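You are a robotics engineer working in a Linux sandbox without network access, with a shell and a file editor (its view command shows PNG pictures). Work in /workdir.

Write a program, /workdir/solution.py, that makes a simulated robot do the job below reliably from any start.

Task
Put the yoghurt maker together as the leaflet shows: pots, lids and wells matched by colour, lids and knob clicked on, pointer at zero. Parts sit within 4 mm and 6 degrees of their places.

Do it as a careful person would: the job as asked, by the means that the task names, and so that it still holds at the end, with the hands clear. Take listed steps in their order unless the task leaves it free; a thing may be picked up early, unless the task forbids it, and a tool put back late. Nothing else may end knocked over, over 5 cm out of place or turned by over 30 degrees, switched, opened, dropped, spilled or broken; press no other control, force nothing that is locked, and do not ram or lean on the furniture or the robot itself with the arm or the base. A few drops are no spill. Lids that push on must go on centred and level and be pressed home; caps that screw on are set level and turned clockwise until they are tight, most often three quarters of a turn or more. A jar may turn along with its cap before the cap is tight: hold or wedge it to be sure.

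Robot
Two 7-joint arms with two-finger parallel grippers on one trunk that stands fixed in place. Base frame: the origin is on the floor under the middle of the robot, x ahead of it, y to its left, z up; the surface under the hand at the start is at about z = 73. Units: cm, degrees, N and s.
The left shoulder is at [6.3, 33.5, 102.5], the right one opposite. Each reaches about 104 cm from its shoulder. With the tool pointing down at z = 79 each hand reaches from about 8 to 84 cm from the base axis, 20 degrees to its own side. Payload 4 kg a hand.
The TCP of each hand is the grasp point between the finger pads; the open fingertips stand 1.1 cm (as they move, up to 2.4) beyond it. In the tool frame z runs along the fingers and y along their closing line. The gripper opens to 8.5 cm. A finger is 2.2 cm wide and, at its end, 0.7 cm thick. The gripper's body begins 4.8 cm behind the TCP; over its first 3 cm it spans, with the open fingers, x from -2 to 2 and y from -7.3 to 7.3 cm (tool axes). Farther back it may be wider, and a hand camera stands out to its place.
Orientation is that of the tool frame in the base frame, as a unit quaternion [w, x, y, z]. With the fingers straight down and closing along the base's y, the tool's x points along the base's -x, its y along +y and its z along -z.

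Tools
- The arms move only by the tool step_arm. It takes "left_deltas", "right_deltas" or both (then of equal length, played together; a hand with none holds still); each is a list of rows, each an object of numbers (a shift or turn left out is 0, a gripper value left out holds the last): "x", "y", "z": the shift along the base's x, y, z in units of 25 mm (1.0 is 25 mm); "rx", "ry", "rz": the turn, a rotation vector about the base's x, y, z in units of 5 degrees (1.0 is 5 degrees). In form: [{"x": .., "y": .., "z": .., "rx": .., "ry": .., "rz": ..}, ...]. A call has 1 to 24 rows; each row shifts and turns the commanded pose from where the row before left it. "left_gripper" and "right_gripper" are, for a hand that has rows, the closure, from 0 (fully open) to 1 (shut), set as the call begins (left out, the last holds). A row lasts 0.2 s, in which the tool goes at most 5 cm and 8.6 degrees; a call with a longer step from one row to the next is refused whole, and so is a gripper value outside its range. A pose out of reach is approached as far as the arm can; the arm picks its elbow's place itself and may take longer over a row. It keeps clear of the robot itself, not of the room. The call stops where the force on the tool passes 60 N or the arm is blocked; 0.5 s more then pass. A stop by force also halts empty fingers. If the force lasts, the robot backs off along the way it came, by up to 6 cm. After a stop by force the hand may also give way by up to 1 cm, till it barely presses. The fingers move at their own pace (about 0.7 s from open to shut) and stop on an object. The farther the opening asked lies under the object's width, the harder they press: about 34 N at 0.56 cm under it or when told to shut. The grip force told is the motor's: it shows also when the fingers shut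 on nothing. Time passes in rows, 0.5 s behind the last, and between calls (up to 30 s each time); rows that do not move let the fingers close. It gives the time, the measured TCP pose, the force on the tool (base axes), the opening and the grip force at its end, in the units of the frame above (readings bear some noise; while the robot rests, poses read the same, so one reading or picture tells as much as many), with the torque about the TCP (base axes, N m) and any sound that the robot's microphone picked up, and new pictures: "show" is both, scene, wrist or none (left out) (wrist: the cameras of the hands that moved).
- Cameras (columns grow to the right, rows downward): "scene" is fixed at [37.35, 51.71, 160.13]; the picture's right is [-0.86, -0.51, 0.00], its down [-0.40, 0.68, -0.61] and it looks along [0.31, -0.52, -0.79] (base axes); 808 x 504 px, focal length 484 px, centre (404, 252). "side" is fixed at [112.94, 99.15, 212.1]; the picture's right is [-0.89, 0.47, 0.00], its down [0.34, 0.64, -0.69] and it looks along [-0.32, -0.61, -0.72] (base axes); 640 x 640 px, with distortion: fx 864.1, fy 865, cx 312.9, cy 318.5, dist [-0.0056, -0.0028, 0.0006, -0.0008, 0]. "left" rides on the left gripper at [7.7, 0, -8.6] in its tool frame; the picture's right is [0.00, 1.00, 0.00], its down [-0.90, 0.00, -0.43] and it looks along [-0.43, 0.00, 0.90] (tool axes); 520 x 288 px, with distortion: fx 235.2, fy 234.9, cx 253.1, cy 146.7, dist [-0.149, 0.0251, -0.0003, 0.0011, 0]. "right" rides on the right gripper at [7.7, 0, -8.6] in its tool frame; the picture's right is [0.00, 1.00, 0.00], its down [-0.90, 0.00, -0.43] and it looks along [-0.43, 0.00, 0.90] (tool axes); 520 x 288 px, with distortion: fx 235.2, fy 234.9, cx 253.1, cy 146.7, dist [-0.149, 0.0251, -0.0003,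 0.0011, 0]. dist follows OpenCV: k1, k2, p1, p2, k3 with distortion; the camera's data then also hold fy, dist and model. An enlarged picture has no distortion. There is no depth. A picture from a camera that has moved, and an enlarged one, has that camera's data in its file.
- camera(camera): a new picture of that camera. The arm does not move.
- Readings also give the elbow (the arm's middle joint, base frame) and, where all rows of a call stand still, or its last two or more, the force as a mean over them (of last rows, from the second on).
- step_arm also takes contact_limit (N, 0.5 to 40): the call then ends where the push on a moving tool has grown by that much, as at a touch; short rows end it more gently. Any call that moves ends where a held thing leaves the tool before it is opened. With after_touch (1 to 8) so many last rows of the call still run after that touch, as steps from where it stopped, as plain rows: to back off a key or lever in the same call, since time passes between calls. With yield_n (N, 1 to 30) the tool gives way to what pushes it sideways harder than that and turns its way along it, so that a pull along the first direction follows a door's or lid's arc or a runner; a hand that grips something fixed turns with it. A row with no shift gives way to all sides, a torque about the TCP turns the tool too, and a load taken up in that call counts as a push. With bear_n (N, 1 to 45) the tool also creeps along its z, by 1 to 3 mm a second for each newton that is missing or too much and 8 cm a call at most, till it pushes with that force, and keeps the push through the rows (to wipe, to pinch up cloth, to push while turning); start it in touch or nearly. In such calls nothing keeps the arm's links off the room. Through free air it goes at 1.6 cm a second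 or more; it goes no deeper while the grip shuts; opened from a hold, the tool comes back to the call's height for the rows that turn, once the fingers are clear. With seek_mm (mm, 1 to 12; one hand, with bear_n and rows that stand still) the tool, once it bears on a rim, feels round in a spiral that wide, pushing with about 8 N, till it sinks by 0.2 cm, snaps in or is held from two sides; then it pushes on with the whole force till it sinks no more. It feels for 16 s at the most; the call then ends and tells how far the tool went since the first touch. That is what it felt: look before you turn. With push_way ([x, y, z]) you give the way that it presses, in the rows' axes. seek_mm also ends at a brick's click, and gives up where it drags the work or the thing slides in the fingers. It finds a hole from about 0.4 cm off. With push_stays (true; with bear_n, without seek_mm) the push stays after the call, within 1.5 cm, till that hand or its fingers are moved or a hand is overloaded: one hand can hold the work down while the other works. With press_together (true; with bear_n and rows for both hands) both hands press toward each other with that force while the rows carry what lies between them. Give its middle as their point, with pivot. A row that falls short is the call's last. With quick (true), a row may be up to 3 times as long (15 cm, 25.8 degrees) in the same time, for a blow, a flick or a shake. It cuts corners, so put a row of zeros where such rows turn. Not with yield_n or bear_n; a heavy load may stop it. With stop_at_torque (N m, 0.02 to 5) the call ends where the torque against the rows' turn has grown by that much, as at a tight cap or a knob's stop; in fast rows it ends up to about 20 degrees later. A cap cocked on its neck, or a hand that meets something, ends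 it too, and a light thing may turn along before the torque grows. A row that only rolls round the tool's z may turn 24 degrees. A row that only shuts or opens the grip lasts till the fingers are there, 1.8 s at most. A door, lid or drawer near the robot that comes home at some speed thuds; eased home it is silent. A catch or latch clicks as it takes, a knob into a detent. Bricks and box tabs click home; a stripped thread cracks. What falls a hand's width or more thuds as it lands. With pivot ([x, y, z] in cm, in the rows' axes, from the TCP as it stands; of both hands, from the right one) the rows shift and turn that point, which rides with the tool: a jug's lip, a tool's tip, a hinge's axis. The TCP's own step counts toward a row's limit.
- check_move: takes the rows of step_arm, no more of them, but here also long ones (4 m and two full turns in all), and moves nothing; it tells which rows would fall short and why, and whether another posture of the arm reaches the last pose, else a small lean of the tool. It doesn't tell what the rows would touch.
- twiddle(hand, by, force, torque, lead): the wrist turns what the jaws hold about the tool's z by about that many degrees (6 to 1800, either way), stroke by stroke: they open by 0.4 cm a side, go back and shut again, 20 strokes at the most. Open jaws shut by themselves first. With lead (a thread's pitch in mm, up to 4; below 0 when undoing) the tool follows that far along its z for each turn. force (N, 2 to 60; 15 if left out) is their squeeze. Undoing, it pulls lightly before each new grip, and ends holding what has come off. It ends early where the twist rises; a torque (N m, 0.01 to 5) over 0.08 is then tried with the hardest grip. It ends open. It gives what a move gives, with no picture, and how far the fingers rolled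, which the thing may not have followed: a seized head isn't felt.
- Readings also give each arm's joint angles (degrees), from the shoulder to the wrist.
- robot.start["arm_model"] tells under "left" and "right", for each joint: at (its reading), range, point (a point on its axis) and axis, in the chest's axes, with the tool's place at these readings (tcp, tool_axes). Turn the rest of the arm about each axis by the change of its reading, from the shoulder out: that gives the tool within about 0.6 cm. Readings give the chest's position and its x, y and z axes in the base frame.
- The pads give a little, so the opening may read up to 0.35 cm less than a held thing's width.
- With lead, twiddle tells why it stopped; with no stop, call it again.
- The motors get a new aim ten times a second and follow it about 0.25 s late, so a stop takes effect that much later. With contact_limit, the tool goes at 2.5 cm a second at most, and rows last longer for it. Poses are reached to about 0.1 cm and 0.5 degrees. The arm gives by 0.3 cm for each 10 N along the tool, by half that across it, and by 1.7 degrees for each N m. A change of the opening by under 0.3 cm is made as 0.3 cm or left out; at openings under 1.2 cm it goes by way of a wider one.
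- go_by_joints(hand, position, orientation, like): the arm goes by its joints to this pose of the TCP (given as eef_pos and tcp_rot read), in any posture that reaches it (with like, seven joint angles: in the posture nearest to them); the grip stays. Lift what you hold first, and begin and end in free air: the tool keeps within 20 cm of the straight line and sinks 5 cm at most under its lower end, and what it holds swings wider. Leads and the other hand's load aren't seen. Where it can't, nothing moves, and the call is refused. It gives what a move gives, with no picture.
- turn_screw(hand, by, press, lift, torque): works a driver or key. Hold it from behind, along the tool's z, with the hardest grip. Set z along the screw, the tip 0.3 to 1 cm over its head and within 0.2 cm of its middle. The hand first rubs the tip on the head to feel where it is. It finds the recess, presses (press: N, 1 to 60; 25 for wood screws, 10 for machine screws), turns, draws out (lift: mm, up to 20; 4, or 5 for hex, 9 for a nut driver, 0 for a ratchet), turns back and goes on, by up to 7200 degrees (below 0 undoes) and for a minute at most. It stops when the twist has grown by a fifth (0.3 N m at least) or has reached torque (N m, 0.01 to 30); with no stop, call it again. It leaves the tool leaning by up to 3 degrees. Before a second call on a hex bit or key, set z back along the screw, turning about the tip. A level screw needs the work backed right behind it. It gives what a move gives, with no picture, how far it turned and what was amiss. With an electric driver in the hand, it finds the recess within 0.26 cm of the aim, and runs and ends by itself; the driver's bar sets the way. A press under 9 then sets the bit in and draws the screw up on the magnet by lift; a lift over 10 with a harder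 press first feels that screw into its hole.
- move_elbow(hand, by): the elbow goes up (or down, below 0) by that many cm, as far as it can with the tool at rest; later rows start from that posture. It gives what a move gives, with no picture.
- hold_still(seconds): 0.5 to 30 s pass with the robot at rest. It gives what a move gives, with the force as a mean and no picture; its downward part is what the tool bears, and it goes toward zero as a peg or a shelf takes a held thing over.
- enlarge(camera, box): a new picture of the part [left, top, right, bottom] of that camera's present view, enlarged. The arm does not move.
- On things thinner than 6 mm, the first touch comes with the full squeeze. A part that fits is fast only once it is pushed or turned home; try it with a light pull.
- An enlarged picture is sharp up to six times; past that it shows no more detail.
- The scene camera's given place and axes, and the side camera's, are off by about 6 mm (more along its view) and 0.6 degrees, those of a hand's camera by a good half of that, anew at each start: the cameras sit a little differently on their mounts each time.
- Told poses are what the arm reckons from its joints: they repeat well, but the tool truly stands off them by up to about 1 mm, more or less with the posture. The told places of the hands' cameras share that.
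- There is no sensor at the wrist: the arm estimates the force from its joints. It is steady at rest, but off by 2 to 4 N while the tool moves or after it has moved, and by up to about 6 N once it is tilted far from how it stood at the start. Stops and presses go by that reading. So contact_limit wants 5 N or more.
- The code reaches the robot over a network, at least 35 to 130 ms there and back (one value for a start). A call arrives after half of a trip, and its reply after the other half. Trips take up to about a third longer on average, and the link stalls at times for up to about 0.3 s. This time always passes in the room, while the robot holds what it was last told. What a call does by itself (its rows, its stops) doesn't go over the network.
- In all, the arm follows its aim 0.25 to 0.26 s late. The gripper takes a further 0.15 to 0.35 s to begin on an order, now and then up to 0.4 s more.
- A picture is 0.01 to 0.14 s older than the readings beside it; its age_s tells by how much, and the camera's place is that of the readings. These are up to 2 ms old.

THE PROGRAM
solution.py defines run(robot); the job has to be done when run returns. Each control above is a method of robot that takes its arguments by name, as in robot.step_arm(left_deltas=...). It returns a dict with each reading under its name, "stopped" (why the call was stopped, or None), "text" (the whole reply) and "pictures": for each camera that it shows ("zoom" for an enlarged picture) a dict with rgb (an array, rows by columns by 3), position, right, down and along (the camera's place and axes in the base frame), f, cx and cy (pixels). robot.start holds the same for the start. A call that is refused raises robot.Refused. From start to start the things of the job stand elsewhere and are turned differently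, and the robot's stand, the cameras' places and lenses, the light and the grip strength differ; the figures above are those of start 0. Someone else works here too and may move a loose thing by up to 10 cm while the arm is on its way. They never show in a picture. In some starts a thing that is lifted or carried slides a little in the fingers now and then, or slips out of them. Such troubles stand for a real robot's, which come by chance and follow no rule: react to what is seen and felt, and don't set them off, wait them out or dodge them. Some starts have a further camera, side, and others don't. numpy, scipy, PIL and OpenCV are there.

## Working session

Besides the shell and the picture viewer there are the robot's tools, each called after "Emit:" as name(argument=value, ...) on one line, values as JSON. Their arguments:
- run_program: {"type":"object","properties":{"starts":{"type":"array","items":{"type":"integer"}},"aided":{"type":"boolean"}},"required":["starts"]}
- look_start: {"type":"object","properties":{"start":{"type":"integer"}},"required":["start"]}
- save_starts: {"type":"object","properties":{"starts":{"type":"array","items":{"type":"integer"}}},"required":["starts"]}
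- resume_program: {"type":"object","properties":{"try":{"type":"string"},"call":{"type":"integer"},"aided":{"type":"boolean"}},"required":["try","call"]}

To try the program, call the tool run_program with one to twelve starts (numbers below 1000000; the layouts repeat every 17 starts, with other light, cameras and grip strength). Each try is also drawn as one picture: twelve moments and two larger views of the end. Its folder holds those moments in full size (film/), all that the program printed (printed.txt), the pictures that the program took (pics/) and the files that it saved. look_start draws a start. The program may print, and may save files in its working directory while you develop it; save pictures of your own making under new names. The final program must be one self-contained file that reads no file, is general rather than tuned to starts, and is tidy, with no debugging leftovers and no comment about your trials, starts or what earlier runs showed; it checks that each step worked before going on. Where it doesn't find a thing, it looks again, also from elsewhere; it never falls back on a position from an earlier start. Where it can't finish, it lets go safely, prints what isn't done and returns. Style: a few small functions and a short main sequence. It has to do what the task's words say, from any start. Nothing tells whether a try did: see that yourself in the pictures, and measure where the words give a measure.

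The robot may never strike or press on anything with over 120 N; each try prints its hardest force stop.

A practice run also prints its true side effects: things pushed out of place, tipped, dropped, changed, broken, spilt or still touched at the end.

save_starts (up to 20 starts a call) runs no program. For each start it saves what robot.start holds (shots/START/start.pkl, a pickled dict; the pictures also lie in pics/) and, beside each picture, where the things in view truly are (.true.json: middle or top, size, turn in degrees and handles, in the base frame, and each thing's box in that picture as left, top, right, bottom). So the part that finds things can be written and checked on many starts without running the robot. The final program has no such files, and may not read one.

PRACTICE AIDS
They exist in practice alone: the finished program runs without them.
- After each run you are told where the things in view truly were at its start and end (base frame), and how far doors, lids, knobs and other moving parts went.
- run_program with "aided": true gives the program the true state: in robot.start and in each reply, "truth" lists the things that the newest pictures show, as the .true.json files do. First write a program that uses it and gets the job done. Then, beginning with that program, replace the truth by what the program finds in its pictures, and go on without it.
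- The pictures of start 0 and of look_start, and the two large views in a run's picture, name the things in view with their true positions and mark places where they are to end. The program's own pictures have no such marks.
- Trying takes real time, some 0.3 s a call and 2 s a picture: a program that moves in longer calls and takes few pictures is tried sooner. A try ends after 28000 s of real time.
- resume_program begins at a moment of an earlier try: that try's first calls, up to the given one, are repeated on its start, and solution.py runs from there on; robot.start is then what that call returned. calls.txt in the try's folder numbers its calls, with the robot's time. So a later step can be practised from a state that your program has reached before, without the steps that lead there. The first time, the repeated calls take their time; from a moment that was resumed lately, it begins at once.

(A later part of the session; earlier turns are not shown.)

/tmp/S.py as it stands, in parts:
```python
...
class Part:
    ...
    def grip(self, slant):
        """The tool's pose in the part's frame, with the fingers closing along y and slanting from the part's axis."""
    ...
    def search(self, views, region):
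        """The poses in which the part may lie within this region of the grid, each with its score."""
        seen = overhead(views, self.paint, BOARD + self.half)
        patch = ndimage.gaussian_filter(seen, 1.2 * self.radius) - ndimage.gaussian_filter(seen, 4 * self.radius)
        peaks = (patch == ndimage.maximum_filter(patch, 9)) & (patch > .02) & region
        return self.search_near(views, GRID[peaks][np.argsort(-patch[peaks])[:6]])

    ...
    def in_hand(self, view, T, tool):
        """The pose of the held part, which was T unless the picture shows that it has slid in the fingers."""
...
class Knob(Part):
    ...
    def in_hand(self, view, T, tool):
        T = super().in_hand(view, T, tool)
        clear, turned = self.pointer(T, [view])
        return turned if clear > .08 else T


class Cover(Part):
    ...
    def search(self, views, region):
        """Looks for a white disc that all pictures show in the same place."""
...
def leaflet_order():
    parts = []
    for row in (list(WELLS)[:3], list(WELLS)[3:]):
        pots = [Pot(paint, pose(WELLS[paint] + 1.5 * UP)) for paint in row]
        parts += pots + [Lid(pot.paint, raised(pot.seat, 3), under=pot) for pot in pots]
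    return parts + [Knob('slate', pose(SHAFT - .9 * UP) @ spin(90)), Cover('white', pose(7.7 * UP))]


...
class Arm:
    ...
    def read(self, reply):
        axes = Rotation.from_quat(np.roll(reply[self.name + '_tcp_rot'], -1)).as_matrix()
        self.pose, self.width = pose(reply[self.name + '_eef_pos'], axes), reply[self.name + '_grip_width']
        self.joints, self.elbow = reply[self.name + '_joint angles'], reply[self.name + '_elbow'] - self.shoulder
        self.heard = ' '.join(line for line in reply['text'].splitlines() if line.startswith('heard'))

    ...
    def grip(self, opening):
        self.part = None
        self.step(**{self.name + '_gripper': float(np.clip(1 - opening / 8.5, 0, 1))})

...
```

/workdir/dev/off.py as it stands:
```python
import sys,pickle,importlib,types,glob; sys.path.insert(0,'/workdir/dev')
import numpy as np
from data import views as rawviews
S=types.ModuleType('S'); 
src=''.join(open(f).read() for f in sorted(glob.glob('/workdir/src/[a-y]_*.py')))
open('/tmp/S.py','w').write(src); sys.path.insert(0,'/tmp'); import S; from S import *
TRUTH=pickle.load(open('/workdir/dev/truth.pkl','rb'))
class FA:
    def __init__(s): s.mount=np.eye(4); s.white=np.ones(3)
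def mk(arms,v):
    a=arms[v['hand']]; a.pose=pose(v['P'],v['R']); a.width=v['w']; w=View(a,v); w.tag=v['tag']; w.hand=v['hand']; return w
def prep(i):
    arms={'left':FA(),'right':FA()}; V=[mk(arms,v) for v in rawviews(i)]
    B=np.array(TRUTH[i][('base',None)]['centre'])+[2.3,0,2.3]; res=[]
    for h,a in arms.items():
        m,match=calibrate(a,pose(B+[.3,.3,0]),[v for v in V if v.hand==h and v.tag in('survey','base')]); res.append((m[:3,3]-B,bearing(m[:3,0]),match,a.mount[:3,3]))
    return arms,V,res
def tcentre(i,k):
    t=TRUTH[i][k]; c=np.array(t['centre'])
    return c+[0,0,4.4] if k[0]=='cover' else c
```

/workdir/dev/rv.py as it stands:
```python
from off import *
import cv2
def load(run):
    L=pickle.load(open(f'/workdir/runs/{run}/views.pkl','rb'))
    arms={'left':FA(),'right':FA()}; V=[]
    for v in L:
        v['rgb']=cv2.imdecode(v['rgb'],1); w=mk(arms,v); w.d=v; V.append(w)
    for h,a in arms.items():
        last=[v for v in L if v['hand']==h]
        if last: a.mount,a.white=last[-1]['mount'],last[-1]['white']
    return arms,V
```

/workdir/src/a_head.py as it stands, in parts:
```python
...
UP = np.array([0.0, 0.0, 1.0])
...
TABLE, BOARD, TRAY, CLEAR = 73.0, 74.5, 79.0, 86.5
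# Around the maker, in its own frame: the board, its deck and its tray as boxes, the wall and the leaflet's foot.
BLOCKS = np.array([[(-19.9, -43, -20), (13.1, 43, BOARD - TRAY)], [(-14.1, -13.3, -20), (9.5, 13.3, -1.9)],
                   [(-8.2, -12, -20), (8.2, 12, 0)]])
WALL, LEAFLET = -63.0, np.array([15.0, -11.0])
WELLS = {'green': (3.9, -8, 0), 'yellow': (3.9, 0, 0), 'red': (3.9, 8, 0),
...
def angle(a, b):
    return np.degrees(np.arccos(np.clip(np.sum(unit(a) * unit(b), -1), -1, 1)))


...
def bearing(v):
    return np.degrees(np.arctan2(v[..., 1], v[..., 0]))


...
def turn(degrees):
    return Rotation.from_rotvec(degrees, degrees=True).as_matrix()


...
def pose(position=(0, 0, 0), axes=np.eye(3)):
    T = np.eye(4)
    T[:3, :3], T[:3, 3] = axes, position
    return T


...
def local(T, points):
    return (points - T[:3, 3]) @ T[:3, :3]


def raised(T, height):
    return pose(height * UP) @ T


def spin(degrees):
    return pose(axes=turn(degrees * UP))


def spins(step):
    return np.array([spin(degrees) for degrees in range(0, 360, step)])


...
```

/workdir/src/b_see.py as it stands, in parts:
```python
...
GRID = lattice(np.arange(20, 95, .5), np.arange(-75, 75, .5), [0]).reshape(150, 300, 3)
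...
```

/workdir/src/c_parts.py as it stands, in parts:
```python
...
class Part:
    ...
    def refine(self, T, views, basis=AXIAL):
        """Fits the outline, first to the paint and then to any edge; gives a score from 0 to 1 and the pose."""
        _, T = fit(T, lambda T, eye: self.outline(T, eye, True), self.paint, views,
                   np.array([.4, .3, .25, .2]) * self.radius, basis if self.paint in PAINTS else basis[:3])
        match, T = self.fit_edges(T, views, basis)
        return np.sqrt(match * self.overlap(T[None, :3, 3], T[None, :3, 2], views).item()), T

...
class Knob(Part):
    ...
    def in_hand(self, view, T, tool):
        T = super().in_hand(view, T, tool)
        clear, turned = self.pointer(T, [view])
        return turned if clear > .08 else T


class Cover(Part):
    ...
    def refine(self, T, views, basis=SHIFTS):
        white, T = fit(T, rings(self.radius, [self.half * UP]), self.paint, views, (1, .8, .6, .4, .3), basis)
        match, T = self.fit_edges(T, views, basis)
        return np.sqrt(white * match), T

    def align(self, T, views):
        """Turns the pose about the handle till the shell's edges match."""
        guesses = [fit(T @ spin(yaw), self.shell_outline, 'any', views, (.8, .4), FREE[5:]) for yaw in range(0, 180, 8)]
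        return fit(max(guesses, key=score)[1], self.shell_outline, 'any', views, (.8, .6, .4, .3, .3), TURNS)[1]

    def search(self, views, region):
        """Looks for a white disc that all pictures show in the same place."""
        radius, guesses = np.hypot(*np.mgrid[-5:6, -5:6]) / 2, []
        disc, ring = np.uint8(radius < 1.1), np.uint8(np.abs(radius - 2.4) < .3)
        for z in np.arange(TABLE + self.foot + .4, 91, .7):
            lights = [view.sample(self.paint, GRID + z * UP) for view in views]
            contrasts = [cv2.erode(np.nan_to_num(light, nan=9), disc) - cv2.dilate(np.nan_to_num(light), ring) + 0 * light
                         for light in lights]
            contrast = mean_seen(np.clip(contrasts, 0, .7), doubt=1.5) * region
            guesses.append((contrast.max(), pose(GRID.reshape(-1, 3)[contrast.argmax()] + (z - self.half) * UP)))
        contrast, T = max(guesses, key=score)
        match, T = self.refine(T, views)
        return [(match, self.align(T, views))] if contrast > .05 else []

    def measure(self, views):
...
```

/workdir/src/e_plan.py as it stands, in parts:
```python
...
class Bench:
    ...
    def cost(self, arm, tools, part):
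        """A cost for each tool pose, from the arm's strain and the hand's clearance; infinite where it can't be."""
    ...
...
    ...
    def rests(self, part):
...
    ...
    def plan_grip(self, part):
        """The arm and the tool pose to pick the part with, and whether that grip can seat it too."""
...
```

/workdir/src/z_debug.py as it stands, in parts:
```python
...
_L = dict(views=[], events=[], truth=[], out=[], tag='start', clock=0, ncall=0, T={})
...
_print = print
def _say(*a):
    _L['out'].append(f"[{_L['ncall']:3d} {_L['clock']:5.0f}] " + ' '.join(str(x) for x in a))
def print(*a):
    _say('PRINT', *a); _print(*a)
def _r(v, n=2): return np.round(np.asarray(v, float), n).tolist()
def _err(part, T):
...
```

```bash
        if self.part and self.width < 2 * self.part.radius - .8:
            self.part = None
            raise Setback('it slipped out of the fingers')
        if self.part and ('snap' in self.heard or 'pop' in self.heard):
            self.part.clicked = self.heard.rfind('snap') > self.heard.rfind('pop')
        return reply['stopped']

    def grip(self, opening):
        self.part = None
        self.step(**{self.name + '_gripper': float(np.clip(1 - opening / 8.5, 0, 1))})

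    def wrist(self, tools):
        return tools[..., :3, 3] - self.links[2] * tools[..., :3, 2] - self.shoulder

    def move(self, goal, stride=4.5, **options):
        """Goes straight to the goal, rolling the way round that the last joint allows; tells if it was stopped."""
        (lean, yaw), (goal_lean, goal_yaw) = lean_and_yaw(self.pose), lean_and_yaw(goal)
        now, neutral = bearing(self.wrist(self.pose)) + self.roll_sign * self.joints[6], bearing(self.wrist(goal))
        yaw, goal_yaw = now + wrap(yaw - now), neutral + wrap(goal_yaw - neutral)
        shift, swung = (goal - self.pose)[:3, 3], np.linalg.norm(goal_lean - lean) + abs(goal_yaw - yaw)
        count = 1 + int(max(np.linalg.norm(shift) / stride, swung / 8))
        path = list(map(frame, np.linspace(lean, goal_lean, count + 1), np.linspace(yaw, goal_yaw, count + 1)))
        turns = [Rotation.from_matrix(b @ a.T).as_rotvec(degrees=True) for a, b in zip(path, path[1:])]
        rows = [dict(zip(('x', 'y', 'z', 'rx', 'ry', 'rz'), np.r_[shift / count / 2.5, t / 5].tolist())) for t in turns]
        return any(self.step((rows + [{}])[first:first + 24], **options) for first in range(0, count, 24))

    def miss(self, goal):
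        """How far the tool is from the goal, with 6 degrees counting as 1 cm."""
        gap = np.linalg.inv(goal) @ self.pose
        return max(np.linalg.norm(gap[:3, 3]), np.degrees(Rotation.from_matrix(gap[:3, :3]).magnitude()) / 6)

    def settle(self, goal, within=.1):
        for _ in range(3):
            if self.miss(goal) > within:
                self.move(goal)
        if self.miss(goal) > within + .5:
            raise Setback(f'the {self.name} arm fell short')

    def lower(self, goal, force=8):
        """Goes slowly to the goal; tells whether it met that force on the way."""
        return self.move(goal, stride=.5, contact_limit=force)

    def aloft(self, T):
        """The pose raised till the hand and its load pass over everything on the table."""
        lowest = apply(T, np.vstack([lattice(*box.T) for box in hand_boxes(0)]))[:, 2].min()
        if self.part:
            load = T @ self.held
            lowest = min(lowest, self.part.lowest(load[:3, 3], load[:3, 2]))
        return raised(T, max(CLEAR - lowest, 0))

    def rise(self):
        if self.miss(self.aloft(self.pose)) > .5:
            self.move(self.aloft(self.pose), stride=2.5)

    def travel(self, goal, within=1.0):
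        """Rises, then goes over everything to the place above the goal, and brings a sagging elbow up again."""
        self.rise()
        self.settle(self.aloft(goal), within)
        if abs(self.elbow @ unit(np.cross(UP, self.wrist(self.pose)))) > 11:
            self.read(self.robot.move_elbow(hand=self.name, by=20))

    def look(self, target=None, size=0):
        """A picture of the hand's camera; with a target, enlarged to this many cm around it."""
        if target is None:
            return View(self, self.robot.camera(camera=self.name)['pictures'][self.name])
        lens, target = self.first_view, apply(self.first_pose, local(self.pose, target))
        half = lens.picture['f'] * size / local(lens.pose, target)[2]
        limit = np.array(lens.picture['rgb'].shape[1::-1])
        centre = np.clip(lens.project(target), 0, limit)
        box = np.r_[np.maximum(centre - half, 0), np.minimum(centre + half, limit)]
        return View(self, self.robot.enlarge(camera=self.name, box=box.tolist())['pictures']['zoom'])

    def strain(self, tools):
        """A cost for how awkward each tool pose is for the arm with its elbow up; infinite where it is out of reach."""
        wrist, (upper, fore, _), (x, _, z) = self.wrist(tools), self.links, tools[:, :3, :3].transpose(2, 0, 1)
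        near, way = np.linalg.norm(wrist, axis=1, keepdims=True), unit(wrist)
        far = np.maximum(near[:, 0], np.linalg.norm(wrist + np.maximum(CLEAR + 4 - tools[:, 2, 3:], 0) * UP, axis=1))
        along = (upper ** 2 - fore ** 2 + near ** 2) / (2 * near)
        elbow = way * along + unit(UP - way * way[:, 2:]) * np.sqrt(np.maximum(upper ** 2 - along ** 2, 0))
        bend, outward = angle(wrist - elbow, z), np.sum(elbow * unit(wrist * [1, 1, 0]), 1)
        roll = np.abs(wrap(bearing(x + (z - UP) * x[:, 2:] / (1 - z[:, 2:] + 1e-9)) - bearing(wrist)))
        excess = np.array([(far - upper - fore + 13) / 11.5, (42 - near[:, 0]) / 12, (bend - 90) / 24, (30 - bend) / 30,
                           roll / 155, (22 - self.shoulder[0] - wrist[:, 0]) / 10, (10 - outward) / 10])
        cost = 5 * np.sum(np.maximum(excess, 0) ** 3, 0) + (angle(z, -UP) / 25) ** 2
        return np.where(excess.max(0) < 1, cost, np.inf)


EOF
cat > src/e_plan.py <<'EOF'
# ---------------------------------------------------------------- planning

def hand_points(part):
    """Points on the hand's surface, with the fingers both shut on the part and opened around it."""
    boxes, points = [*hand_boxes(2 * part.radius)[:2], *hand_boxes(part.opening)], []
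    for box, spacing in zip(boxes, [.8] * 4 + [1.2] * 2 + [2.2] * 9):
        inside = lattice(*[np.linspace(a, b, 2 + int(abs(b - a) / spacing)) for a, b in box.T])
        points.append(inside[np.isclose(inside[:, None], box).any((1, 2))])
    return np.vstack(points)


def square_up(T, closing):
    """The part's pose spun about its axis till its y runs along this closing line."""
    return T @ spin(bearing(closing @ T[:3, :3]) - 90)


class Bench:
    """What is known of the table; doubt grows with each setback and varies the plans."""

    def __init__(self, robot):
        self.arms, self.parts = [Arm(robot, 'right'), Arm(robot, 'left')], leaflet_order()
        self.maker, self.busy, self.doubt, self.random = None, None, 0, np.random.default_rng(0)

    def use(self, arm):
        """Gets the other arm out of this one's way."""
        for other in self.arms:
            if other is not arm and other.miss(other.home) > 3:
                other.travel(other.home, 3)
        self.busy = arm

    def gaps(self, points, but):
        """How far the points are from the table, the wall, the leaflet, the maker and each part but one."""
        around = local(self.maker, points)
        x, y, z = np.moveaxis(around, -1, 0)
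        leaflet = np.maximum(.9 * (LEAFLET[0] + .5 * (z + TRAY - TABLE) - x), LEAFLET[1] - y)
        low, high = points.reshape(-1, 3).min(0) - 18, points.reshape(-1, 3).max(0) + 18
        others = [part for part in self.parts if part is not but and part.pose is not None
                  and np.all((low < part.pose[:3, 3]) & (part.pose[:3, 3] < high))]
        return np.array([points[..., 2] - TABLE, y - WALL, np.maximum(leaflet, .5 + leaflet / 8),
                         *[box_distance(around, block) for block in BLOCKS], *[part.distance(points) for part in others]])

    def cost(self, arm, tools, part):
        """A cost for each tool pose, from the arm's strain and the hand's clearance; infinite where it can't be."""
        cost = arm.strain(tools) + self.random.uniform(0, self.doubt, len(tools)) + 1.5 * (arm is not self.busy)
        within = np.isfinite(cost)
        if within.any():
            points = hand_points(part) @ tools[within, :3, :3].transpose(0, 2, 1) + tools[within, None, :3, 3]
            gaps = self.gaps(points, part).min(2)
            cost[within] += np.where(gaps.min(0) > .1, 8 * np.exp(-gaps / .35).sum(0), np.inf)
        return cost

    def seats(self, part):
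        """The poses in which the part is rightly seated."""
        return self.maker @ part.seat @ spins(part.symmetry)

    def free_spots(self, part, size):
        """Some flat spots with this much room around them, and their costs."""
        spots = lattice(np.arange(-16, 24, 2.0), np.arange(WALL + 10, -WALL - 8, 2.0), [BOARD - TRAY])
        on_board = box_distance(spots, BLOCKS[0] + [(4, 4, 0), (-4, -4, 0)]) == 0
        flat = on_board | (box_distance(spots, BLOCKS[0]) > size)
        spots = apply(self.maker, spots - (BOARD - TABLE) * ~on_board[:, None] * UP)[flat]
        room = np.delete(self.gaps(spots + 2 * UP, part), [0, 3], 0).min(0) - size
        costs = 4 / (1 + np.abs(room)) + .04 * np.linalg.norm(spots - self.maker[:3, 3], axis=1)
        chosen = []
        for spot, cost in zip(spots[room > .5], costs[room > .5]):
            chosen.append((cost, spot))
        spread = []
        for cost, spot in sorted(chosen, key=score):
            if all(np.linalg.norm(spot - other) > 8 for _, other in spread):
                spread.append((cost, spot))
        return spread[:8]

    def rests(self, part):
        """Poses in which the part can be set down, upright or lying handy for the next grip, and their costs."""
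        cover, found = isinstance(part, Cover), []
        for (cost, spot), yaw in itertools.product(self.free_spots(part, 15.5 if cover else 4), spins(30)):
            found.append((cost, pose(spot + part.foot * UP) @ yaw))
            for tilt in () if cover else (90, -90):
                T = pose(spot + part.radius * UP) @ yaw @ pose(axes=turn([0, tilt, 0]))
                tool = T @ part.grip(-tilt / 2) @ spins(180)
                found.append((cost + 22 + min(*[arm.strain(tool).min() for arm in self.arms], 20), T))
        return np.array([T for _, T in found]).reshape(-1, 4, 4), np.array([cost for cost, _ in found])

    def plan_grip(self, part):
        """The arm and the tool pose to pick the part with, and whether that grip can seat it too."""
        level = square_up(part.pose, np.cross(UP, part.pose[:3, 2]) + [0, 1e-6, 0])
        turns, picks, plans = np.linalg.inv(part.pose) @ level @ spins(15), [], []
        for arm, slant, side in itertools.product(self.arms, range(-150, 151, 10), (0,)):
            grips = turns @ part.grip(slant)
            tools = part.pose @ grips
            fair = (np.abs(tools[:, 2, 1]) < .06) & (tools[:, 2, 2] < -.55)
            costs = np.full(len(tools), np.inf)
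            costs[fair] = self.cost(arm, tools[fair], part)
            if np.isfinite(costs).any():
                picks.append((costs.min(), arm, slant, tools[costs.argmin()]))
            if np.isfinite(costs).any() and abs(slant) <= 50:
                seating = self.cost(arm, self.maker @ part.seat @ grips, part) + (slant / 15) ** 2
                costs += np.tile(seating.reshape(-1, part.symmetry // 15).min(0), 360 // part.symmetry)
                plans.append((costs.min(), arm, tools[costs.argmin()], True))
        detour = 20 if angle(part.pose[:3, 2], UP) < 10 else 6
        rests, rest_costs = self.rests(part)
        for cost, arm, slant, tool in sorted(picks, key=score):
            if len(rests) and cost + detour + 5 < min(map(score, plans), default=np.inf):
                resting = self.cost(arm, rests @ part.grip(slant), part) + rest_costs
                plans.append((cost + detour + resting.min(), arm, tool, False))
        if not np.isfinite(min(map(score, plans), default=np.inf)):
            raise Setback('the fingers find no room around it')
        return min(plans, key=score)[1:]

    def plan_place(self, arm, poses, costs=0):
        """The tool pose that puts the held part into the one of these poses that suits the arm best."""
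        tools = poses @ np.linalg.inv(arm.held)
        costs = costs + self.cost(arm, tools, arm.part)
        if not np.isfinite(costs).any():
            raise Setback('the hand finds no room to put it')
        return tools[costs.argmin()]

    def plan_looks(self, part):
        """An arm and two tool poses that see the part from different sides."""
        centre, distance, plans = part.pose[:3, 3], 24 if isinstance(part, Cover) else 16, []
        for arm in self.arms:
            out = bearing(centre - arm.shoulder)
            leans = lattice(np.arange(-20, 56, 7.5), np.arange(-30, 31, 7.5), [0]) @ turn(out * UP).T
            tools = np.array([arm.aloft(pose(centre - distance * R[:, 2], R)) for R in (frame(v, out) for v in leans)])
            costs = .5 * self.cost(arm, tools, part) + .5 * (arm is not self.busy)
            rays = unit((tools @ np.linalg.inv(arm.first_pose) @ arm.first_view.pose)[:, :3, 3] - centre)
            one, two = rays[:, None], rays[None]
            pairs = costs[:, None] + costs + ((angle(one, two) - 50) / 6) ** 2 + (angle(one + two, UP) / 10) ** 2
            pairs -= 10 * np.abs((one - two) @ (part.pose[:3, 2] * [1, 1, 0]))
            plans.append((pairs.min(), arm, tools[list(np.unravel_index(pairs.argmin(), pairs.shape))]))
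        if not np.isfinite(min(map(score, plans))):
            raise Setback('it is out of reach')
        return min(plans, key=score)[1:]


EOF
python - <<'EOF'
p='/workdir/src/e_plan.py'; s=open(p).read()
s=s.replace("""        chosen = []
        for spot, cost in zip(spots[room > .5], costs[room > .5]):
            chosen.append((cost, spot))
        spread = []
        for cost, spot in sorted(chosen, key=score):
""","""        spread = []
        for cost, spot in sorted(zip(costs[room > .5], spots[room > .5]), key=score):
""").replace("for arm, slant, side in itertools.product(self.arms, range(-150, 151, 10), (0,)):","for arm, slant in itertools.product(self.arms, range(-150, 151, 10)):")
open(p,'w').write(s)
EOF
cat > src/f_steps.py <<'EOF'
# ---------------------------------------------------------------- the steps

def scan(bench, arm):
    """Pictures of this arm's side of the table; after setbacks they are taken from elsewhere."""
    bench.use(arm)
    arm.rise()
    arm.grip(8.5)
    views, side, shift = [], np.sign(arm.shoulder[1]), bench.random.uniform(0, min(3 * bench.doubt, 6), 3)
    for x, y, lean in ((46, 40, 0), (61, 40, 25), (61, 20, 25), (61, 0, 25), (46, 0, 10), (46, 20, 0)):
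        arm.travel(pose(shift * [1, -side, 0] + (x, side * y, 104), frame(heading(0) * lean, 5 * side * shift[2])), 3)
        views.append(arm.look())
    return views


def learn_maker(bench):
    """Finds the maker and tunes both hand cameras on its wells; gives the pictures of the table."""
    table, found = [], []
    for arm in bench.arms:
        views = scan(bench, arm)
        table += views
        maker, close = find_maker(table), []
        centre = maker[:3, 3]
        out, reach = bearing(centre - arm.shoulder), np.linalg.norm((centre - arm.shoulder)[:2])
        for aside, roll, distance in ((-20, -45, 22), (0, -85, 11), (0, 85, 11), (20, 45, 22)):
            axes = frame(heading(out) * np.interp(reach, [40, 85], [0, 40]) + heading(out + 90) * aside, out + roll)
            arm.travel(pose(centre - distance * axes[:, 2], axes), 3)
            close.append(arm.look(centre, 10))
        found.append(calibrate(arm, maker, views + close))
    bench.maker = pose(np.mean(found, 0)[:3, 3]) @ spin(bearing(np.mean(found, 0)[:3, 0]))
    return table


def survey(bench):
    """Looks over the whole table and finds the maker and all parts that aren't seated yet."""
    if bench.maker is None:
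        views = learn_maker(bench)
    else:
        views = [view for arm in sorted(bench.arms, key=lambda arm: arm is not bench.busy) for view in scan(bench, arm)]
    x, y, _ = np.moveaxis(local(bench.maker, GRID), -1, 0)
    region, options = (np.abs(y) < -WALL) & ((x < LEAFLET[0] + 3) | (y < 0) | (y > 30)), []
    for part in bench.parts:
        part.pose = bench.seats(part)[0] if part.done else None
        found = [] if part.done else part.search(views, region)
        options += [(match + .1 * isinstance(part, Lid), part, T) for match, T in found]
    for match, part, T in sorted(options, key=score, reverse=True):
        rivals = [other for other in bench.parts[:-1] if other.pose is not None and other is not part.under]
        if part.pose is None and match > .3 and all(other.distance(T[:3, 3]) > 0 for other in rivals):
            part.pose = T


def inspect(bench, part):
    """Looks closely at the part from two sides and renews its pose."""
    if part.pose is None:
        raise Setback('it is not in sight')
    arm, tools = bench.plan_looks(part)
    bench.use(arm)
    views = []
    for tool in sorted(tools, key=arm.miss):
        arm.travel(tool, 2)
        if arm.width < 8:
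            arm.grip(8.5)
        views.append(arm.look(part.pose[:3, 3], 16 if isinstance(part, Cover) else 1.5 * part.radius + 2.5))
    match, part.pose = part.measure(views)
    if match < .3:
        raise Setback('it is not where it was')


def pick(bench, arm, part, tool):
    """Takes a last look from just above the part, grips it and lifts it."""
    bench.use(arm)
    arm.travel(tool, .4)
    arm.grip(part.opening)
    hover = 3.3 + part.half
    if arm.lower(raised(tool, hover)):
        raise Setback('something is in the way')
    view = arm.look(part.pose[:3, 3], part.radius + 3)
    match, T = part.refine(part.pose, [view], basis_in(part.pose, np.eye(3)[:2]))
    if match < .25 or np.linalg.norm((T - part.pose)[:3, 3]) > 1:
        raise Setback('it has moved')
    tool, part.pose = pose((T - part.pose)[:3, 3]) @ tool, T
    arm.settle(raised(tool, hover), .2)
    if arm.lower(tool) and arm.miss(tool) > .5:
        raise Setback('the fingers met something')
    arm.settle(tool, .15)
    arm.grip(0)
    if abs(arm.width - 2 * part.radius + .05) > .35:
        arm.grip(part.opening)
        raise Setback('the grip missed it')
    held = np.linalg.inv(arm.pose) @ part.pose
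    axis = held[:3, 2]
    arm.part, arm.held = part, pose(held[:3, 3] * [1, 0, 1], swing(axis, axis * [1, 0, 1]) @ held[:3, :3])
    part.clicked = False
    arm.rise()


def check_grip(arm):
    """Looks at the held part and notes how it has slid in the fingers."""
    expected = arm.pose @ arm.held
    view = arm.look(expected[:3, 3], arm.part.radius + 2.5)
    arm.held = np.linalg.inv(arm.pose) @ arm.part.in_hand(view, expected, arm.pose)


def carry(arm, plan):
    """Brings the held part over the tool pose that plan gives, as it sits in the fingers on arrival; gives that pose."""
    arm.travel(plan())
    check_grip(arm)
    tool = plan()
    arm.travel(tool, .3)
    return tool


def let_go(arm):
    part = arm.part
    part.pose = arm.pose @ arm.held
    arm.grip(part.opening)
    arm.rise()


def seat(bench, arm):
    """Lowers the held part into its seat, feels for the seat where it catches, and presses till it clicks."""
    part = arm.part
    for _ in range(2):
        tool = carry(arm, lambda: bench.plan_place(arm, bench.seats(part)))
        if not arm.lower(raised(tool, 3)):
            arm.settle(raised(tool, 3))
            if not arm.lower(raised(tool, -1.3)) and part.under:
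                part.under.done = False
                raise Setback('there is no pot under it')
        for _ in range(2):
            if .7 < (arm.pose - tool)[2, 3] < 2.6:
                arm.step([{}] * 4, bear_n=10, seek_mm=6, push_way=[0, 0, -1])
        height = (arm.pose - tool)[2, 3]
        if height <= .7 and part.snaps and not part.clicked:
            arm.lower(raised(arm.pose, -1.3 - height), force=28)
        if height <= .7:
            return let_go(arm)
        arm.rise()
    raise Setback('it does not go into its seat')


def set_aside(bench, arm):
    """Sets the held part down on a free spot, upright if the grip allows."""
    rests, costs = bench.rests(arm.part)
    tool = carry(arm, lambda: bench.plan_place(
        arm, rests @ np.linalg.inv(square_up(arm.held, np.eye(3)[1])) @ arm.held, costs))
    arm.lower(raised(tool, -1))
    if (arm.pose - tool)[2, 3] > 1:
        raise Setback('the spot is not free')
    let_go(arm)


def press_home(bench, part):
    """Presses a part that lies on its seat home with the shut fingertips."""
    options = []
    for arm, slant in itertools.product(bench.arms, (0, -15, 15, -30, 30)):
        axes = turn([0, slant, 0]) @ FLIP[:3, :3]
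        tools = part.pose @ spins(30) @ pose(part.half * UP - axes @ [np.sign(slant), 0, finger_reach(0)], axes)
        costs = bench.cost(arm, tools, part) + abs(slant) / 3
        options.append((costs.min(), arm, tools[costs.argmin()]))
    _, arm, tool = min(options, key=score)
    bench.use(arm)
    arm.travel(tool, .15)
    arm.grip(0)
    arm.lower(raised(tool, -1))
    if abs((arm.pose - tool)[2, 3]) > .8:
        raise Setback('the fingertips did not meet it')
    arm.step([{}] * 6, bear_n=40, push_way=[0, 0, -1])
    part.clicked = True
    arm.rise()


def is_seated(bench, part):
    gaps = np.linalg.inv(bench.seats(part)) @ part.pose
    (x, y, z), twist = gaps[0, :3, 3], np.abs(bearing(gaps[:, :3, 0])).min() * (part.symmetry > 15)
    return np.hypot(x, y) < part.leeway and abs(z) < .55 and angle(gaps[0, :3, 2], UP) < 6 and twist < 4


def recover(bench):
    """Frees the hands: sets down what they hold, if need be right where they are."""
    for arm in bench.arms:
        for _ in range(3):
            with contextlib.suppress(Setback):
                if arm.part:
                    set_aside(bench, arm)
        with contextlib.suppress(Setback):
            if arm.part:
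                arm.lower(raised(arm.pose, TABLE - arm.pose[2, 3]))
                let_go(arm)
        arm.rise()


def advance(bench, part):
    """Looks at the part and takes it a step nearer to its seat; it is done once a look shows it seated."""
    inspect(bench, part)
    if not is_seated(bench, part):
        arm, tool, direct = bench.plan_grip(part)
        pick(bench, arm, part, tool)
        (seat if direct else set_aside)(bench, arm)
    elif part.snaps and not part.clicked:
        press_home(bench, part)
    else:
        part.pose, part.done, bench.doubt = bench.seats(part)[0], True, 0


def run(robot):
    bench, rounds, lost = Bench(robot), collections.Counter(), True
    while (part := next((part for part in bench.parts if not part.done), None)) and rounds[part] < 12:
        rounds[part] += 1
        try:
            if lost or part.pose is None:
                survey(bench)
            lost = False
            advance(bench, part)
        except (Setback, robot.Refused) as reason:
            print(f'{part.name}: {reason}; looking again')
            lost, bench.doubt = True, bench.doubt + 1
            recover(bench)
    for arm in bench.arms:
        arm.move(arm.home)
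    missing = [part.name for part in bench.parts if not part.done]
    print('Not done: ' + ', '.join(missing) if missing else 'The yoghurt maker is put together.')
EOF
sed -i 's/^import contextlib/import collections\nimport contextlib/' src/a_head.py
python - <<'EOF'
p='/workdir/src/z_debug.py'; s=open(p).read()
s=s.replace("_NAMES[part.kind]","_NAMES[type(part).__name__.lower()]").replace("part.kind == 'cover'","isinstance(part, Cover)").replace("part.kind == 'knob'","isinstance(part, Knob)")
a=s.index("_refine = refine"); b=s.index("def _wrap(")
s=s[:a]+'''def _wrapm(cls, name):
    f = getattr(cls, name)
    def g(self, *a):
        r = f(self, *a); _L['best'] = max(_L.get('best', 0), r[0]); return r
    setattr(cls, name, g)
_wrapm(Part, 'refine'); _wrapm(Cover, 'refine')
_rise = Arm.rise
def _rise2(self):
    if _L['tag'][0] == 'pick' and self.part:
        old = _L['tag']; _L['tag'] = ('gripped', self.part.name); self.look((self.pose @ self.held)[:3, 3], self.part.radius + 2.5); _L['tag'] = old
    _rise(self)
Arm.rise = _rise2
'''+s[b:]
s=s.replace("if name in ('move_elbow', 'go_by_joints'): _say('      ', name, k['hand'], _r(r[k['hand'] + '_joint angles'], 0))","if name in ('move_elbow', 'go_by_joints'): _L.setdefault('moves', []).append(f\"{_L['ncall']} {name} {k['hand']} {r[k['hand'] + '_joint angles']}\")")
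s=s.replace("(r['stopped'] or '')[:110])","(r['stopped'] or '').split(': ')[-1][:40])")
open(p,'w').write(s)
EOF
dev/build.sh
cat > /tmp/t6.py <<'EOF'
import sys,time; sys.path.insert(0,'/workdir/dev')
from off import *
from multiprocessing import Pool
class R: pass
AX={(0,'yellow pot'):(0,-1,0),(11,'yellow pot'):(0,-1,0),(8,'green pot'):(1,-.14,0),(8,'purple pot'):(1,0,0),(15,'red pot'):(1,0,0),(5,'green pot'):(.26,0,.97),(13,'green pot'):(.34,0,.94),(16,'red pot'):(.33,0,.95),(10,'purple lid'):(0,-.45,.89),(4,'knob'):(-.67,0,.74)}
for j in (7,8,13,14): AX[(j,'knob')]=(-1,0,0)
def bench(i):
    r=R(); r.start=pickle.load(open(f'/workdir/shots/{i}/start.pkl','rb')); b=Bench(r); TT=TRUTH[i]
    b.maker=pose(np.array(TT[('base',None)]['centre'])+[2.3,0,2.3]); b.busy=b.arms[0]
    for p in b.parts:
        kind=type(p).__name__.lower(); k=(kind,p.paint if p.paint in PAINTS else None); t=TT[k]
        p.pose=pose(tcentre(i,k),swing(UP,unit(np.array(AX.get((i,p.name),UP),float)))@turn(UP*(t['yaw']+(180 if kind=='knob' else 90))))
    return b
def go(i):
    b=bench(i); s=f'{i}:'
    t0=time.process_time()
    for p in b.parts:
        for n in range(4):
            b.busy=b.plan_looks(p)[0]
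            try: arm,tool,direct=b.plan_grip(p)
            except Setback as e: s+=f' {p.name} FAIL;'; break
            b.busy=arm
            c1=b.cost(arm,tool[None],p)[0]; arm.part=p; arm.held=np.linalg.inv(tool)@p.pose
            if direct: t2=b.plan_place(arm,b.seats(p))
            else:
                rests,costs=b.rests(p); t2=b.plan_place(arm,rests@np.linalg.inv(square_up(arm.held,np.eye(3)[1]))@arm.held,costs)
            T=t2@arm.held; c2=b.cost(arm,t2[None],p)[0]; arm.part=None
            a1,a2=angle(tool[:3,2],-UP),angle(t2[:3,2],-UP)
            if a1>21 or a2>21 or c1+c2>14 or not direct: s+=f' {p.name} {arm.name[0]} {a1:.0f}/{a2:.0f} c{c1:.0f}/{c2:.0f}'+('' if direct else f' ASIDE{T[:3,3].round(0).tolist()} ax{T[:3,2].round(1).tolist()}')+';'
            p.pose=T
            if direct: break
        p.pose=b.seats(p)[0]; p.done=True
    print(s,'%.0fs'%(time.process_time()-t0),flush=True)
if __name__=='__main__': Pool(2).map(go,[int(a) for a in sys.argv[1:]] or range(17))
EOF
cp /tmp/t6.py dev/plantest.py; OMP_NUM_THREADS=1 python dev/plantest.py
```

```text
1081 solution.py
3: 9s
0: green pot r 30/30 c2/2; yellow pot r 0/0 c5/1 ASIDE[66.0, -48.0, 77.0] ax[-1.0, 0.0, 0.0]; yellow pot r 50/40 c6/3 ASIDE[66.0, -48.0, 78.0] ax[-0.0, -0.0, 1.0]; 9s
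1: 8s
4: knob l 2/40 c2/8 ASIDE[49.0, -26.0, 75.0] ax[-0.0, 0.0, 1.0]; 9s
5: green pot r 25/40 c3/3; red pot r 30/30 c2/4; 7s
2: 9s
6: 8s
9: 10s
7: knob r 40/50 c8/7 ASIDE[44.0, -26.0, 75.0] ax[0.0, -0.0, 1.0]; 10s
10: red pot r 30/30 c1/7; 8s
11: yellow pot r 0/0 c1/1 ASIDE[49.0, -38.0, 77.0] ax[0.5, -0.9, 0.0]; yellow pot r 30/60 c4/6 ASIDE[73.0, -46.0, 76.0] ax[0.0, -0.0, 1.0]; 9s
8: green pot r 20/20 c2/3 ASIDE[58.0, -46.0, 76.0] ax[-0.0, -1.0, 0.0]; green pot r 0/0 c2/1 ASIDE[42.0, -48.0, 76.0] ax[1.0, -0.0, 0.0]; green pot r 40/50 c4/4 ASIDE[78.0, -18.0, 76.0] ax[-0.0, -0.0, 1.0]; purple pot r 10/10 c3/2 ASIDE[46.0, -18.0, 77.0] ax[0.9, -0.5, 0.0]; purple pot r 40/50 c5/4 ASIDE[76.0, -20.0, 76.0] ax[0.0, 0.0, 1.0]; knob r 40/50 c8/7 ASIDE[44.0, -26.0, 75.0] ax[0.0, 0.0, 1.0]; 11s
12: 7s
15: red pot r 10/10 c2/2 ASIDE[53.0, -28.0, 77.0] ax[0.5, -0.9, 0.0]; red pot r 30/60 c4/6 ASIDE[71.0, -12.0, 76.0] ax[-0.0, -0.0, 1.0]; 8s
13: green pot r 10/30 c7/2; knob r 40/50 c8/7 ASIDE[44.0, -26.0, 75.0] ax[0.0, -0.0, 1.0]; 8s
16: 8s
14: knob r 40/50 c7/8 ASIDE[49.0, -26.0, 75.0] ax[-0.0, 0.0, 1.0]; 8s
```

```bash
cd /workdir; python - <<'EOF'
p='/workdir/src/e_plan.py'; s=open(p).read()
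a=s.index("    def rests(self, part):"); b=s.index("    def plan_grip(")
s=s[:a]+'''    def rests(self, part):
        """Poses in which the part can be set down, upright or lying handy for the next grip, and their costs."""
        spots = list(itertools.product(self.free_spots(part, 15.5 if isinstance(part, Cover) else 4), spins(30)))
        poses = np.array([pose(spot) @ yaw for (_, spot), yaw in spots]).reshape(-1, 4, 4)
        costs, upright = np.array([cost for (cost, _), _ in spots]), raised(poses, part.foot)
        if isinstance(part, (Cover, Lid)):
            return upright, costs
        lying = raised(poses, part.radius) @ pose(axes=turn([0, 90, 0]))
        handy = np.min([self.cost(arm, lying @ part.grip(-45) @ roll, part)
                        for arm, roll in itertools.product(self.arms, spins(180))], 0)
        lying_costs = costs + 22 + np.minimum(handy, 30)
        return np.vstack([upright, lying, lying @ spin(180)]), np.r_[costs, lying_costs, lying_costs]

'''+s[b:]
open(p,'w').write(s)
EOF
OMP_NUM_THREADS=1 python dev/plantest.py 0 8 11 15 7 4
cat > /tmp/a.py <<'EOF'
import sys; sys.path.insert(0,'/workdir/dev')
from rv import *; from mont import mont; from viz import crop
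import time
arms,V=load('014_start3')
vs=[v for v in V[:20] if v.d['target'] is None]
maker=V[25].d['maker']
part=leaflet_order()[-1]
x, y, _ = np.moveaxis(local(maker, GRID), -1, 0)
region = (np.abs(y) < -WALL) & ((x < LEAFLET[0] + 3) | (y < 0) | (y > 30))
sv=[v for v in V if v.d['tag'][0]=='survey']
for k in [None]+list(range(0,len(sv),12)):
    t=time.time(); r=part.search(vs if k is None else sv[k:k+12],region)
    print([(round(m,2),T[:3,3].round(1),round(bearing(T[:3,1]),1),round(angle(T[:3,2],UP),1)) for m,T in r],round(time.time()-t,1))
P={p.name:p for p in leaflet_order()}
for v in V:
    if v.d['tag'][0]=='check_grip':
        p=P[v.d['tag'][1]]; tool=pose(v.d['P'],v.d['R']); T=tool@v.d['held']; T2=p.in_hand(v,T,tool)
        print(p.name,(T2-T)[:3,3].round(2),angle(T[:3,2],T2[:3,2]).round(1),angle(T[:3,0],T2[:3,0]).round(1))
EOF
OMP_NUM_THREADS=1 python /tmp/a.py
```

```text
0: green pot r 30/30 c2/2; yellow pot r 0/0 c5/1 ASIDE[66.0, -48.0, 77.0] ax[-1.0, 0.0, 0.0]; yellow pot r 50/40 c6/3 ASIDE[66.0, -48.0, 78.0] ax[-0.0, -0.0, 1.0]; 6s
8: green pot r 10/10 c5/3 ASIDE[42.0, -48.0, 76.0] ax[0.9, 0.5, 0.0]; green pot r 40/50 c4/4 ASIDE[78.0, -18.0, 76.0] ax[0.0, -0.0, 1.0]; purple pot r 10/10 c3/3 ASIDE[46.0, -18.0, 77.0] ax[-0.5, 0.9, 0.0]; purple pot r 50/40 c6/3; knob r 40/50 c8/7 ASIDE[44.0, -26.0, 75.0] ax[0.0, 0.0, 1.0]; 14s
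11: yellow pot r 0/0 c3/1 ASIDE[51.0, -48.0, 76.0] ax[-0.5, 0.9, 0.0]; yellow pot r 50/40 c7/3 ASIDE[49.0, -38.0, 78.0] ax[-0.0, 0.0, 1.0]; 11s
15: red pot r 10/10 c2/3 ASIDE[55.0, -38.0, 76.0] ax[0.0, 1.0, 0.0]; red pot r 40/50 c5/4 ASIDE[71.0, -12.0, 76.0] ax[0.0, -0.0, 1.0]; 12s
7: knob r 40/50 c8/7 ASIDE[44.0, -26.0, 75.0] ax[0.0, -0.0, 1.0]; 11s
4: knob l 2/40 c2/8 ASIDE[49.0, -26.0, 75.0] ax[-0.0, 0.0, 1.0]; 7s
[(np.float64(0.67), array([54.3, 48.4, 84. ]), np.float64(105.5), np.float64(0.5))] 1.7
[(np.float64(0.57), array([54.3, 48.4, 84. ]), np.float64(105.6), np.float64(0.5))] 1.7
[(np.float64(0.52), array([54.3, 48.4, 83.9]), np.float64(105.2), np.float64(0.2))] 1.7
[(np.float64(0.14), array([20.7, 29. , 82.6]), np.float64(90.1), np.float64(1.3))] 2.4
[(np.float64(0.6), array([20.1, 43.5, 88.8]), np.float64(166.4), np.float64(3.9))] 2.3
[(np.float64(0.26), array([20.3, 29.1, 83. ]), np.float64(-177.6), np.float64(5.2))] 1.6
[(np.float64(0.6), array([54.3, 48.4, 83.9]), np.float64(105.4), np.float64(0.5))] 2.4
[(np.float64(0.53), array([54.3, 48.5, 83.8]), np.float64(105.6), np.float64(0.3))] 2.1
[(np.float64(0.53), array([54.3, 48.4, 84. ]), np.float64(105.2), np.float64(0.7))] 1.5
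[(np.float64(0.52), array([54.3, 48.3, 84. ]), np.float64(105.5), np.float64(0.2))] 1.5
[(np.float64(0.56), array([54.3, 48.4, 84. ]), np.float64(105.6), np.float64(0.4))] 1.5
[(np.float64(0.55), array([54.3, 48.4, 84. ]), np.float64(105.7), np.float64(0.3))] 1.6
[(np.float64(0.58), array([54.3, 48.5, 83.9]), np.float64(105.7), np.float64(0.1))] 1.7
[(np.float64(0.52), array([54.3, 48.4, 84. ]), np.float64(105.1), np.float64(0.5))] 2.2
[(np.float64(0.44), array([21.3, 44.2, 89. ]), np.float64(176.0), np.float64(3.4))] 2.1
green pot [0. 0. 0.] 0.0 0.0
yellow pot [0. 0. 0.] 0.0 0.0
red pot [0. 0. 0.] 0.0 0.0
green lid [0. 0. 0.] 0.0 0.0
yellow lid [0. 0. 0.] 0.0 0.0
red lid [0. 0. 0.] 0.0 0.0
purple pot [0. 0. 0.] 0.0 0.0
orange pot [0. 0. 0.] 0.0 0.0
blue pot [0. 0. 0.] 0.0 0.0
purple lid [0. 0. 0.] 0.0 0.0
orange lid [0. 0. 0.] 0.0 0.0
blue lid [0. 0. 0.] 0.0 0.0
knob [0. 0. 0.] 0.0 4.1
knob [0. 0. 0.] 0.0 0.0
```

```bash
cd /workdir; python - <<'EOF'
def sub(p,a,b,n=1):
    s=open(p).read(); assert a in s,(p,a); open(p,'w').write(s.replace(a,b))
sub('src/f_steps.py',"""    region, options = (np.abs(y) < -WALL) & ((x < LEAFLET[0] + 3) | (y < 0) | (y > 30)), []
""","""    region, options = (x > EDGE - 2) & (np.abs(y) < -WALL) & ((x < LEAFLET[0] + 3) | (y < 0) | (y > 30)), []
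""")
sub('src/a_head.py',"WALL, LEAFLET = -63.0, np.array([15.0, -11.0])","EDGE, WALL, LEAFLET = -24.0, -63.0, (15.0, -11.0)")
sub('src/a_head.py',"# Around the maker, in its own frame: the board, its deck and its tray as boxes, the wall and the leaflet's foot.","# In the maker's own frame: its board, deck and tray as boxes, the table's near edge, the wall and the leaflet's foot.")
sub('src/c_parts.py',"""        contrast, T = max(guesses, key=score)
        match, T = self.refine(T, views)
        return [(match, self.align(T, views))] if contrast > .05 else []
""","""        found = [self.refine(T, views) for contrast, T in sorted(guesses, key=score)[-3:] if contrast > .05]
        return [(match, self.align(T, views)) for match, T in sorted(found, key=score)[-1:]]
""")
sub('src/c_parts.py',"return turned if clear > .08 else T","return turned if clear > .08 and angle(turned[:3, 0], T[:3, 0]) > 8 else T")
sub('src/z_debug.py',"""    _say('PRINT', *a); _print(*a)
""","""    _say('PRINT', *a); _print(*a); _L['n'] = _L.get('n', 0) + 1
    if _L['n'] > 7: raise RuntimeError('too many')
""")
EOF
dev/build.sh
cat > dev/lg.py <<'EOF'
import sys,re,glob
# lg.py RUN [pattern]: compact view of the logs of one run_program call
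import numpy as np
for d in sorted(glob.glob(f'/workdir/runs/{sys.argv[1]}*')):
    try: L=open(d+'/log.txt').read().splitlines()
    except Exception: print(d,'no log'); continue
    print('==',d.split('/')[-1],L[-1][:60])
    for l in L:
        show=False
        if len(sys.argv)>2: show=re.search(sys.argv[2],l)
        else:
            if re.search('RAISED|ASIDE|set_aside|press_home|blocked|Error|File|pop|thud|fell|left the',l): show=True
            if 'survey' in l and 'None' in l: show=True; l=l[:14]+' survey missing '+str(re.findall(r'([a-z ]+) None',l))
            m=re.search(r'best (\d\.\d+)',l)
            if m and re.search('inspect|pick',l) and float(m.group(1))<.42: show=True
            if re.search(r'\] (inspect|pick|check_grip)',l):
                for e in re.findall(r'err (\[.*?\]) tilt ([\d.]+)/(\d+)',l):
                    if np.abs(eval(e[0])).max()>.3 or abs(float(e[1])-float(e[2]))>5: show=True
                for e in re.findall(r'yawerr (-?[\d.]+)',l):
                    if abs(float(e))>2.5: show=True
        if show: print(re.sub(r' cpu [\d.]+','',l)[:250])
    print('   seeks',sum("'bear_n': 10" in l for l in L),'snaps',sum('snap' in l for l in L))
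EOF
```

```text
1083 solution.py
```

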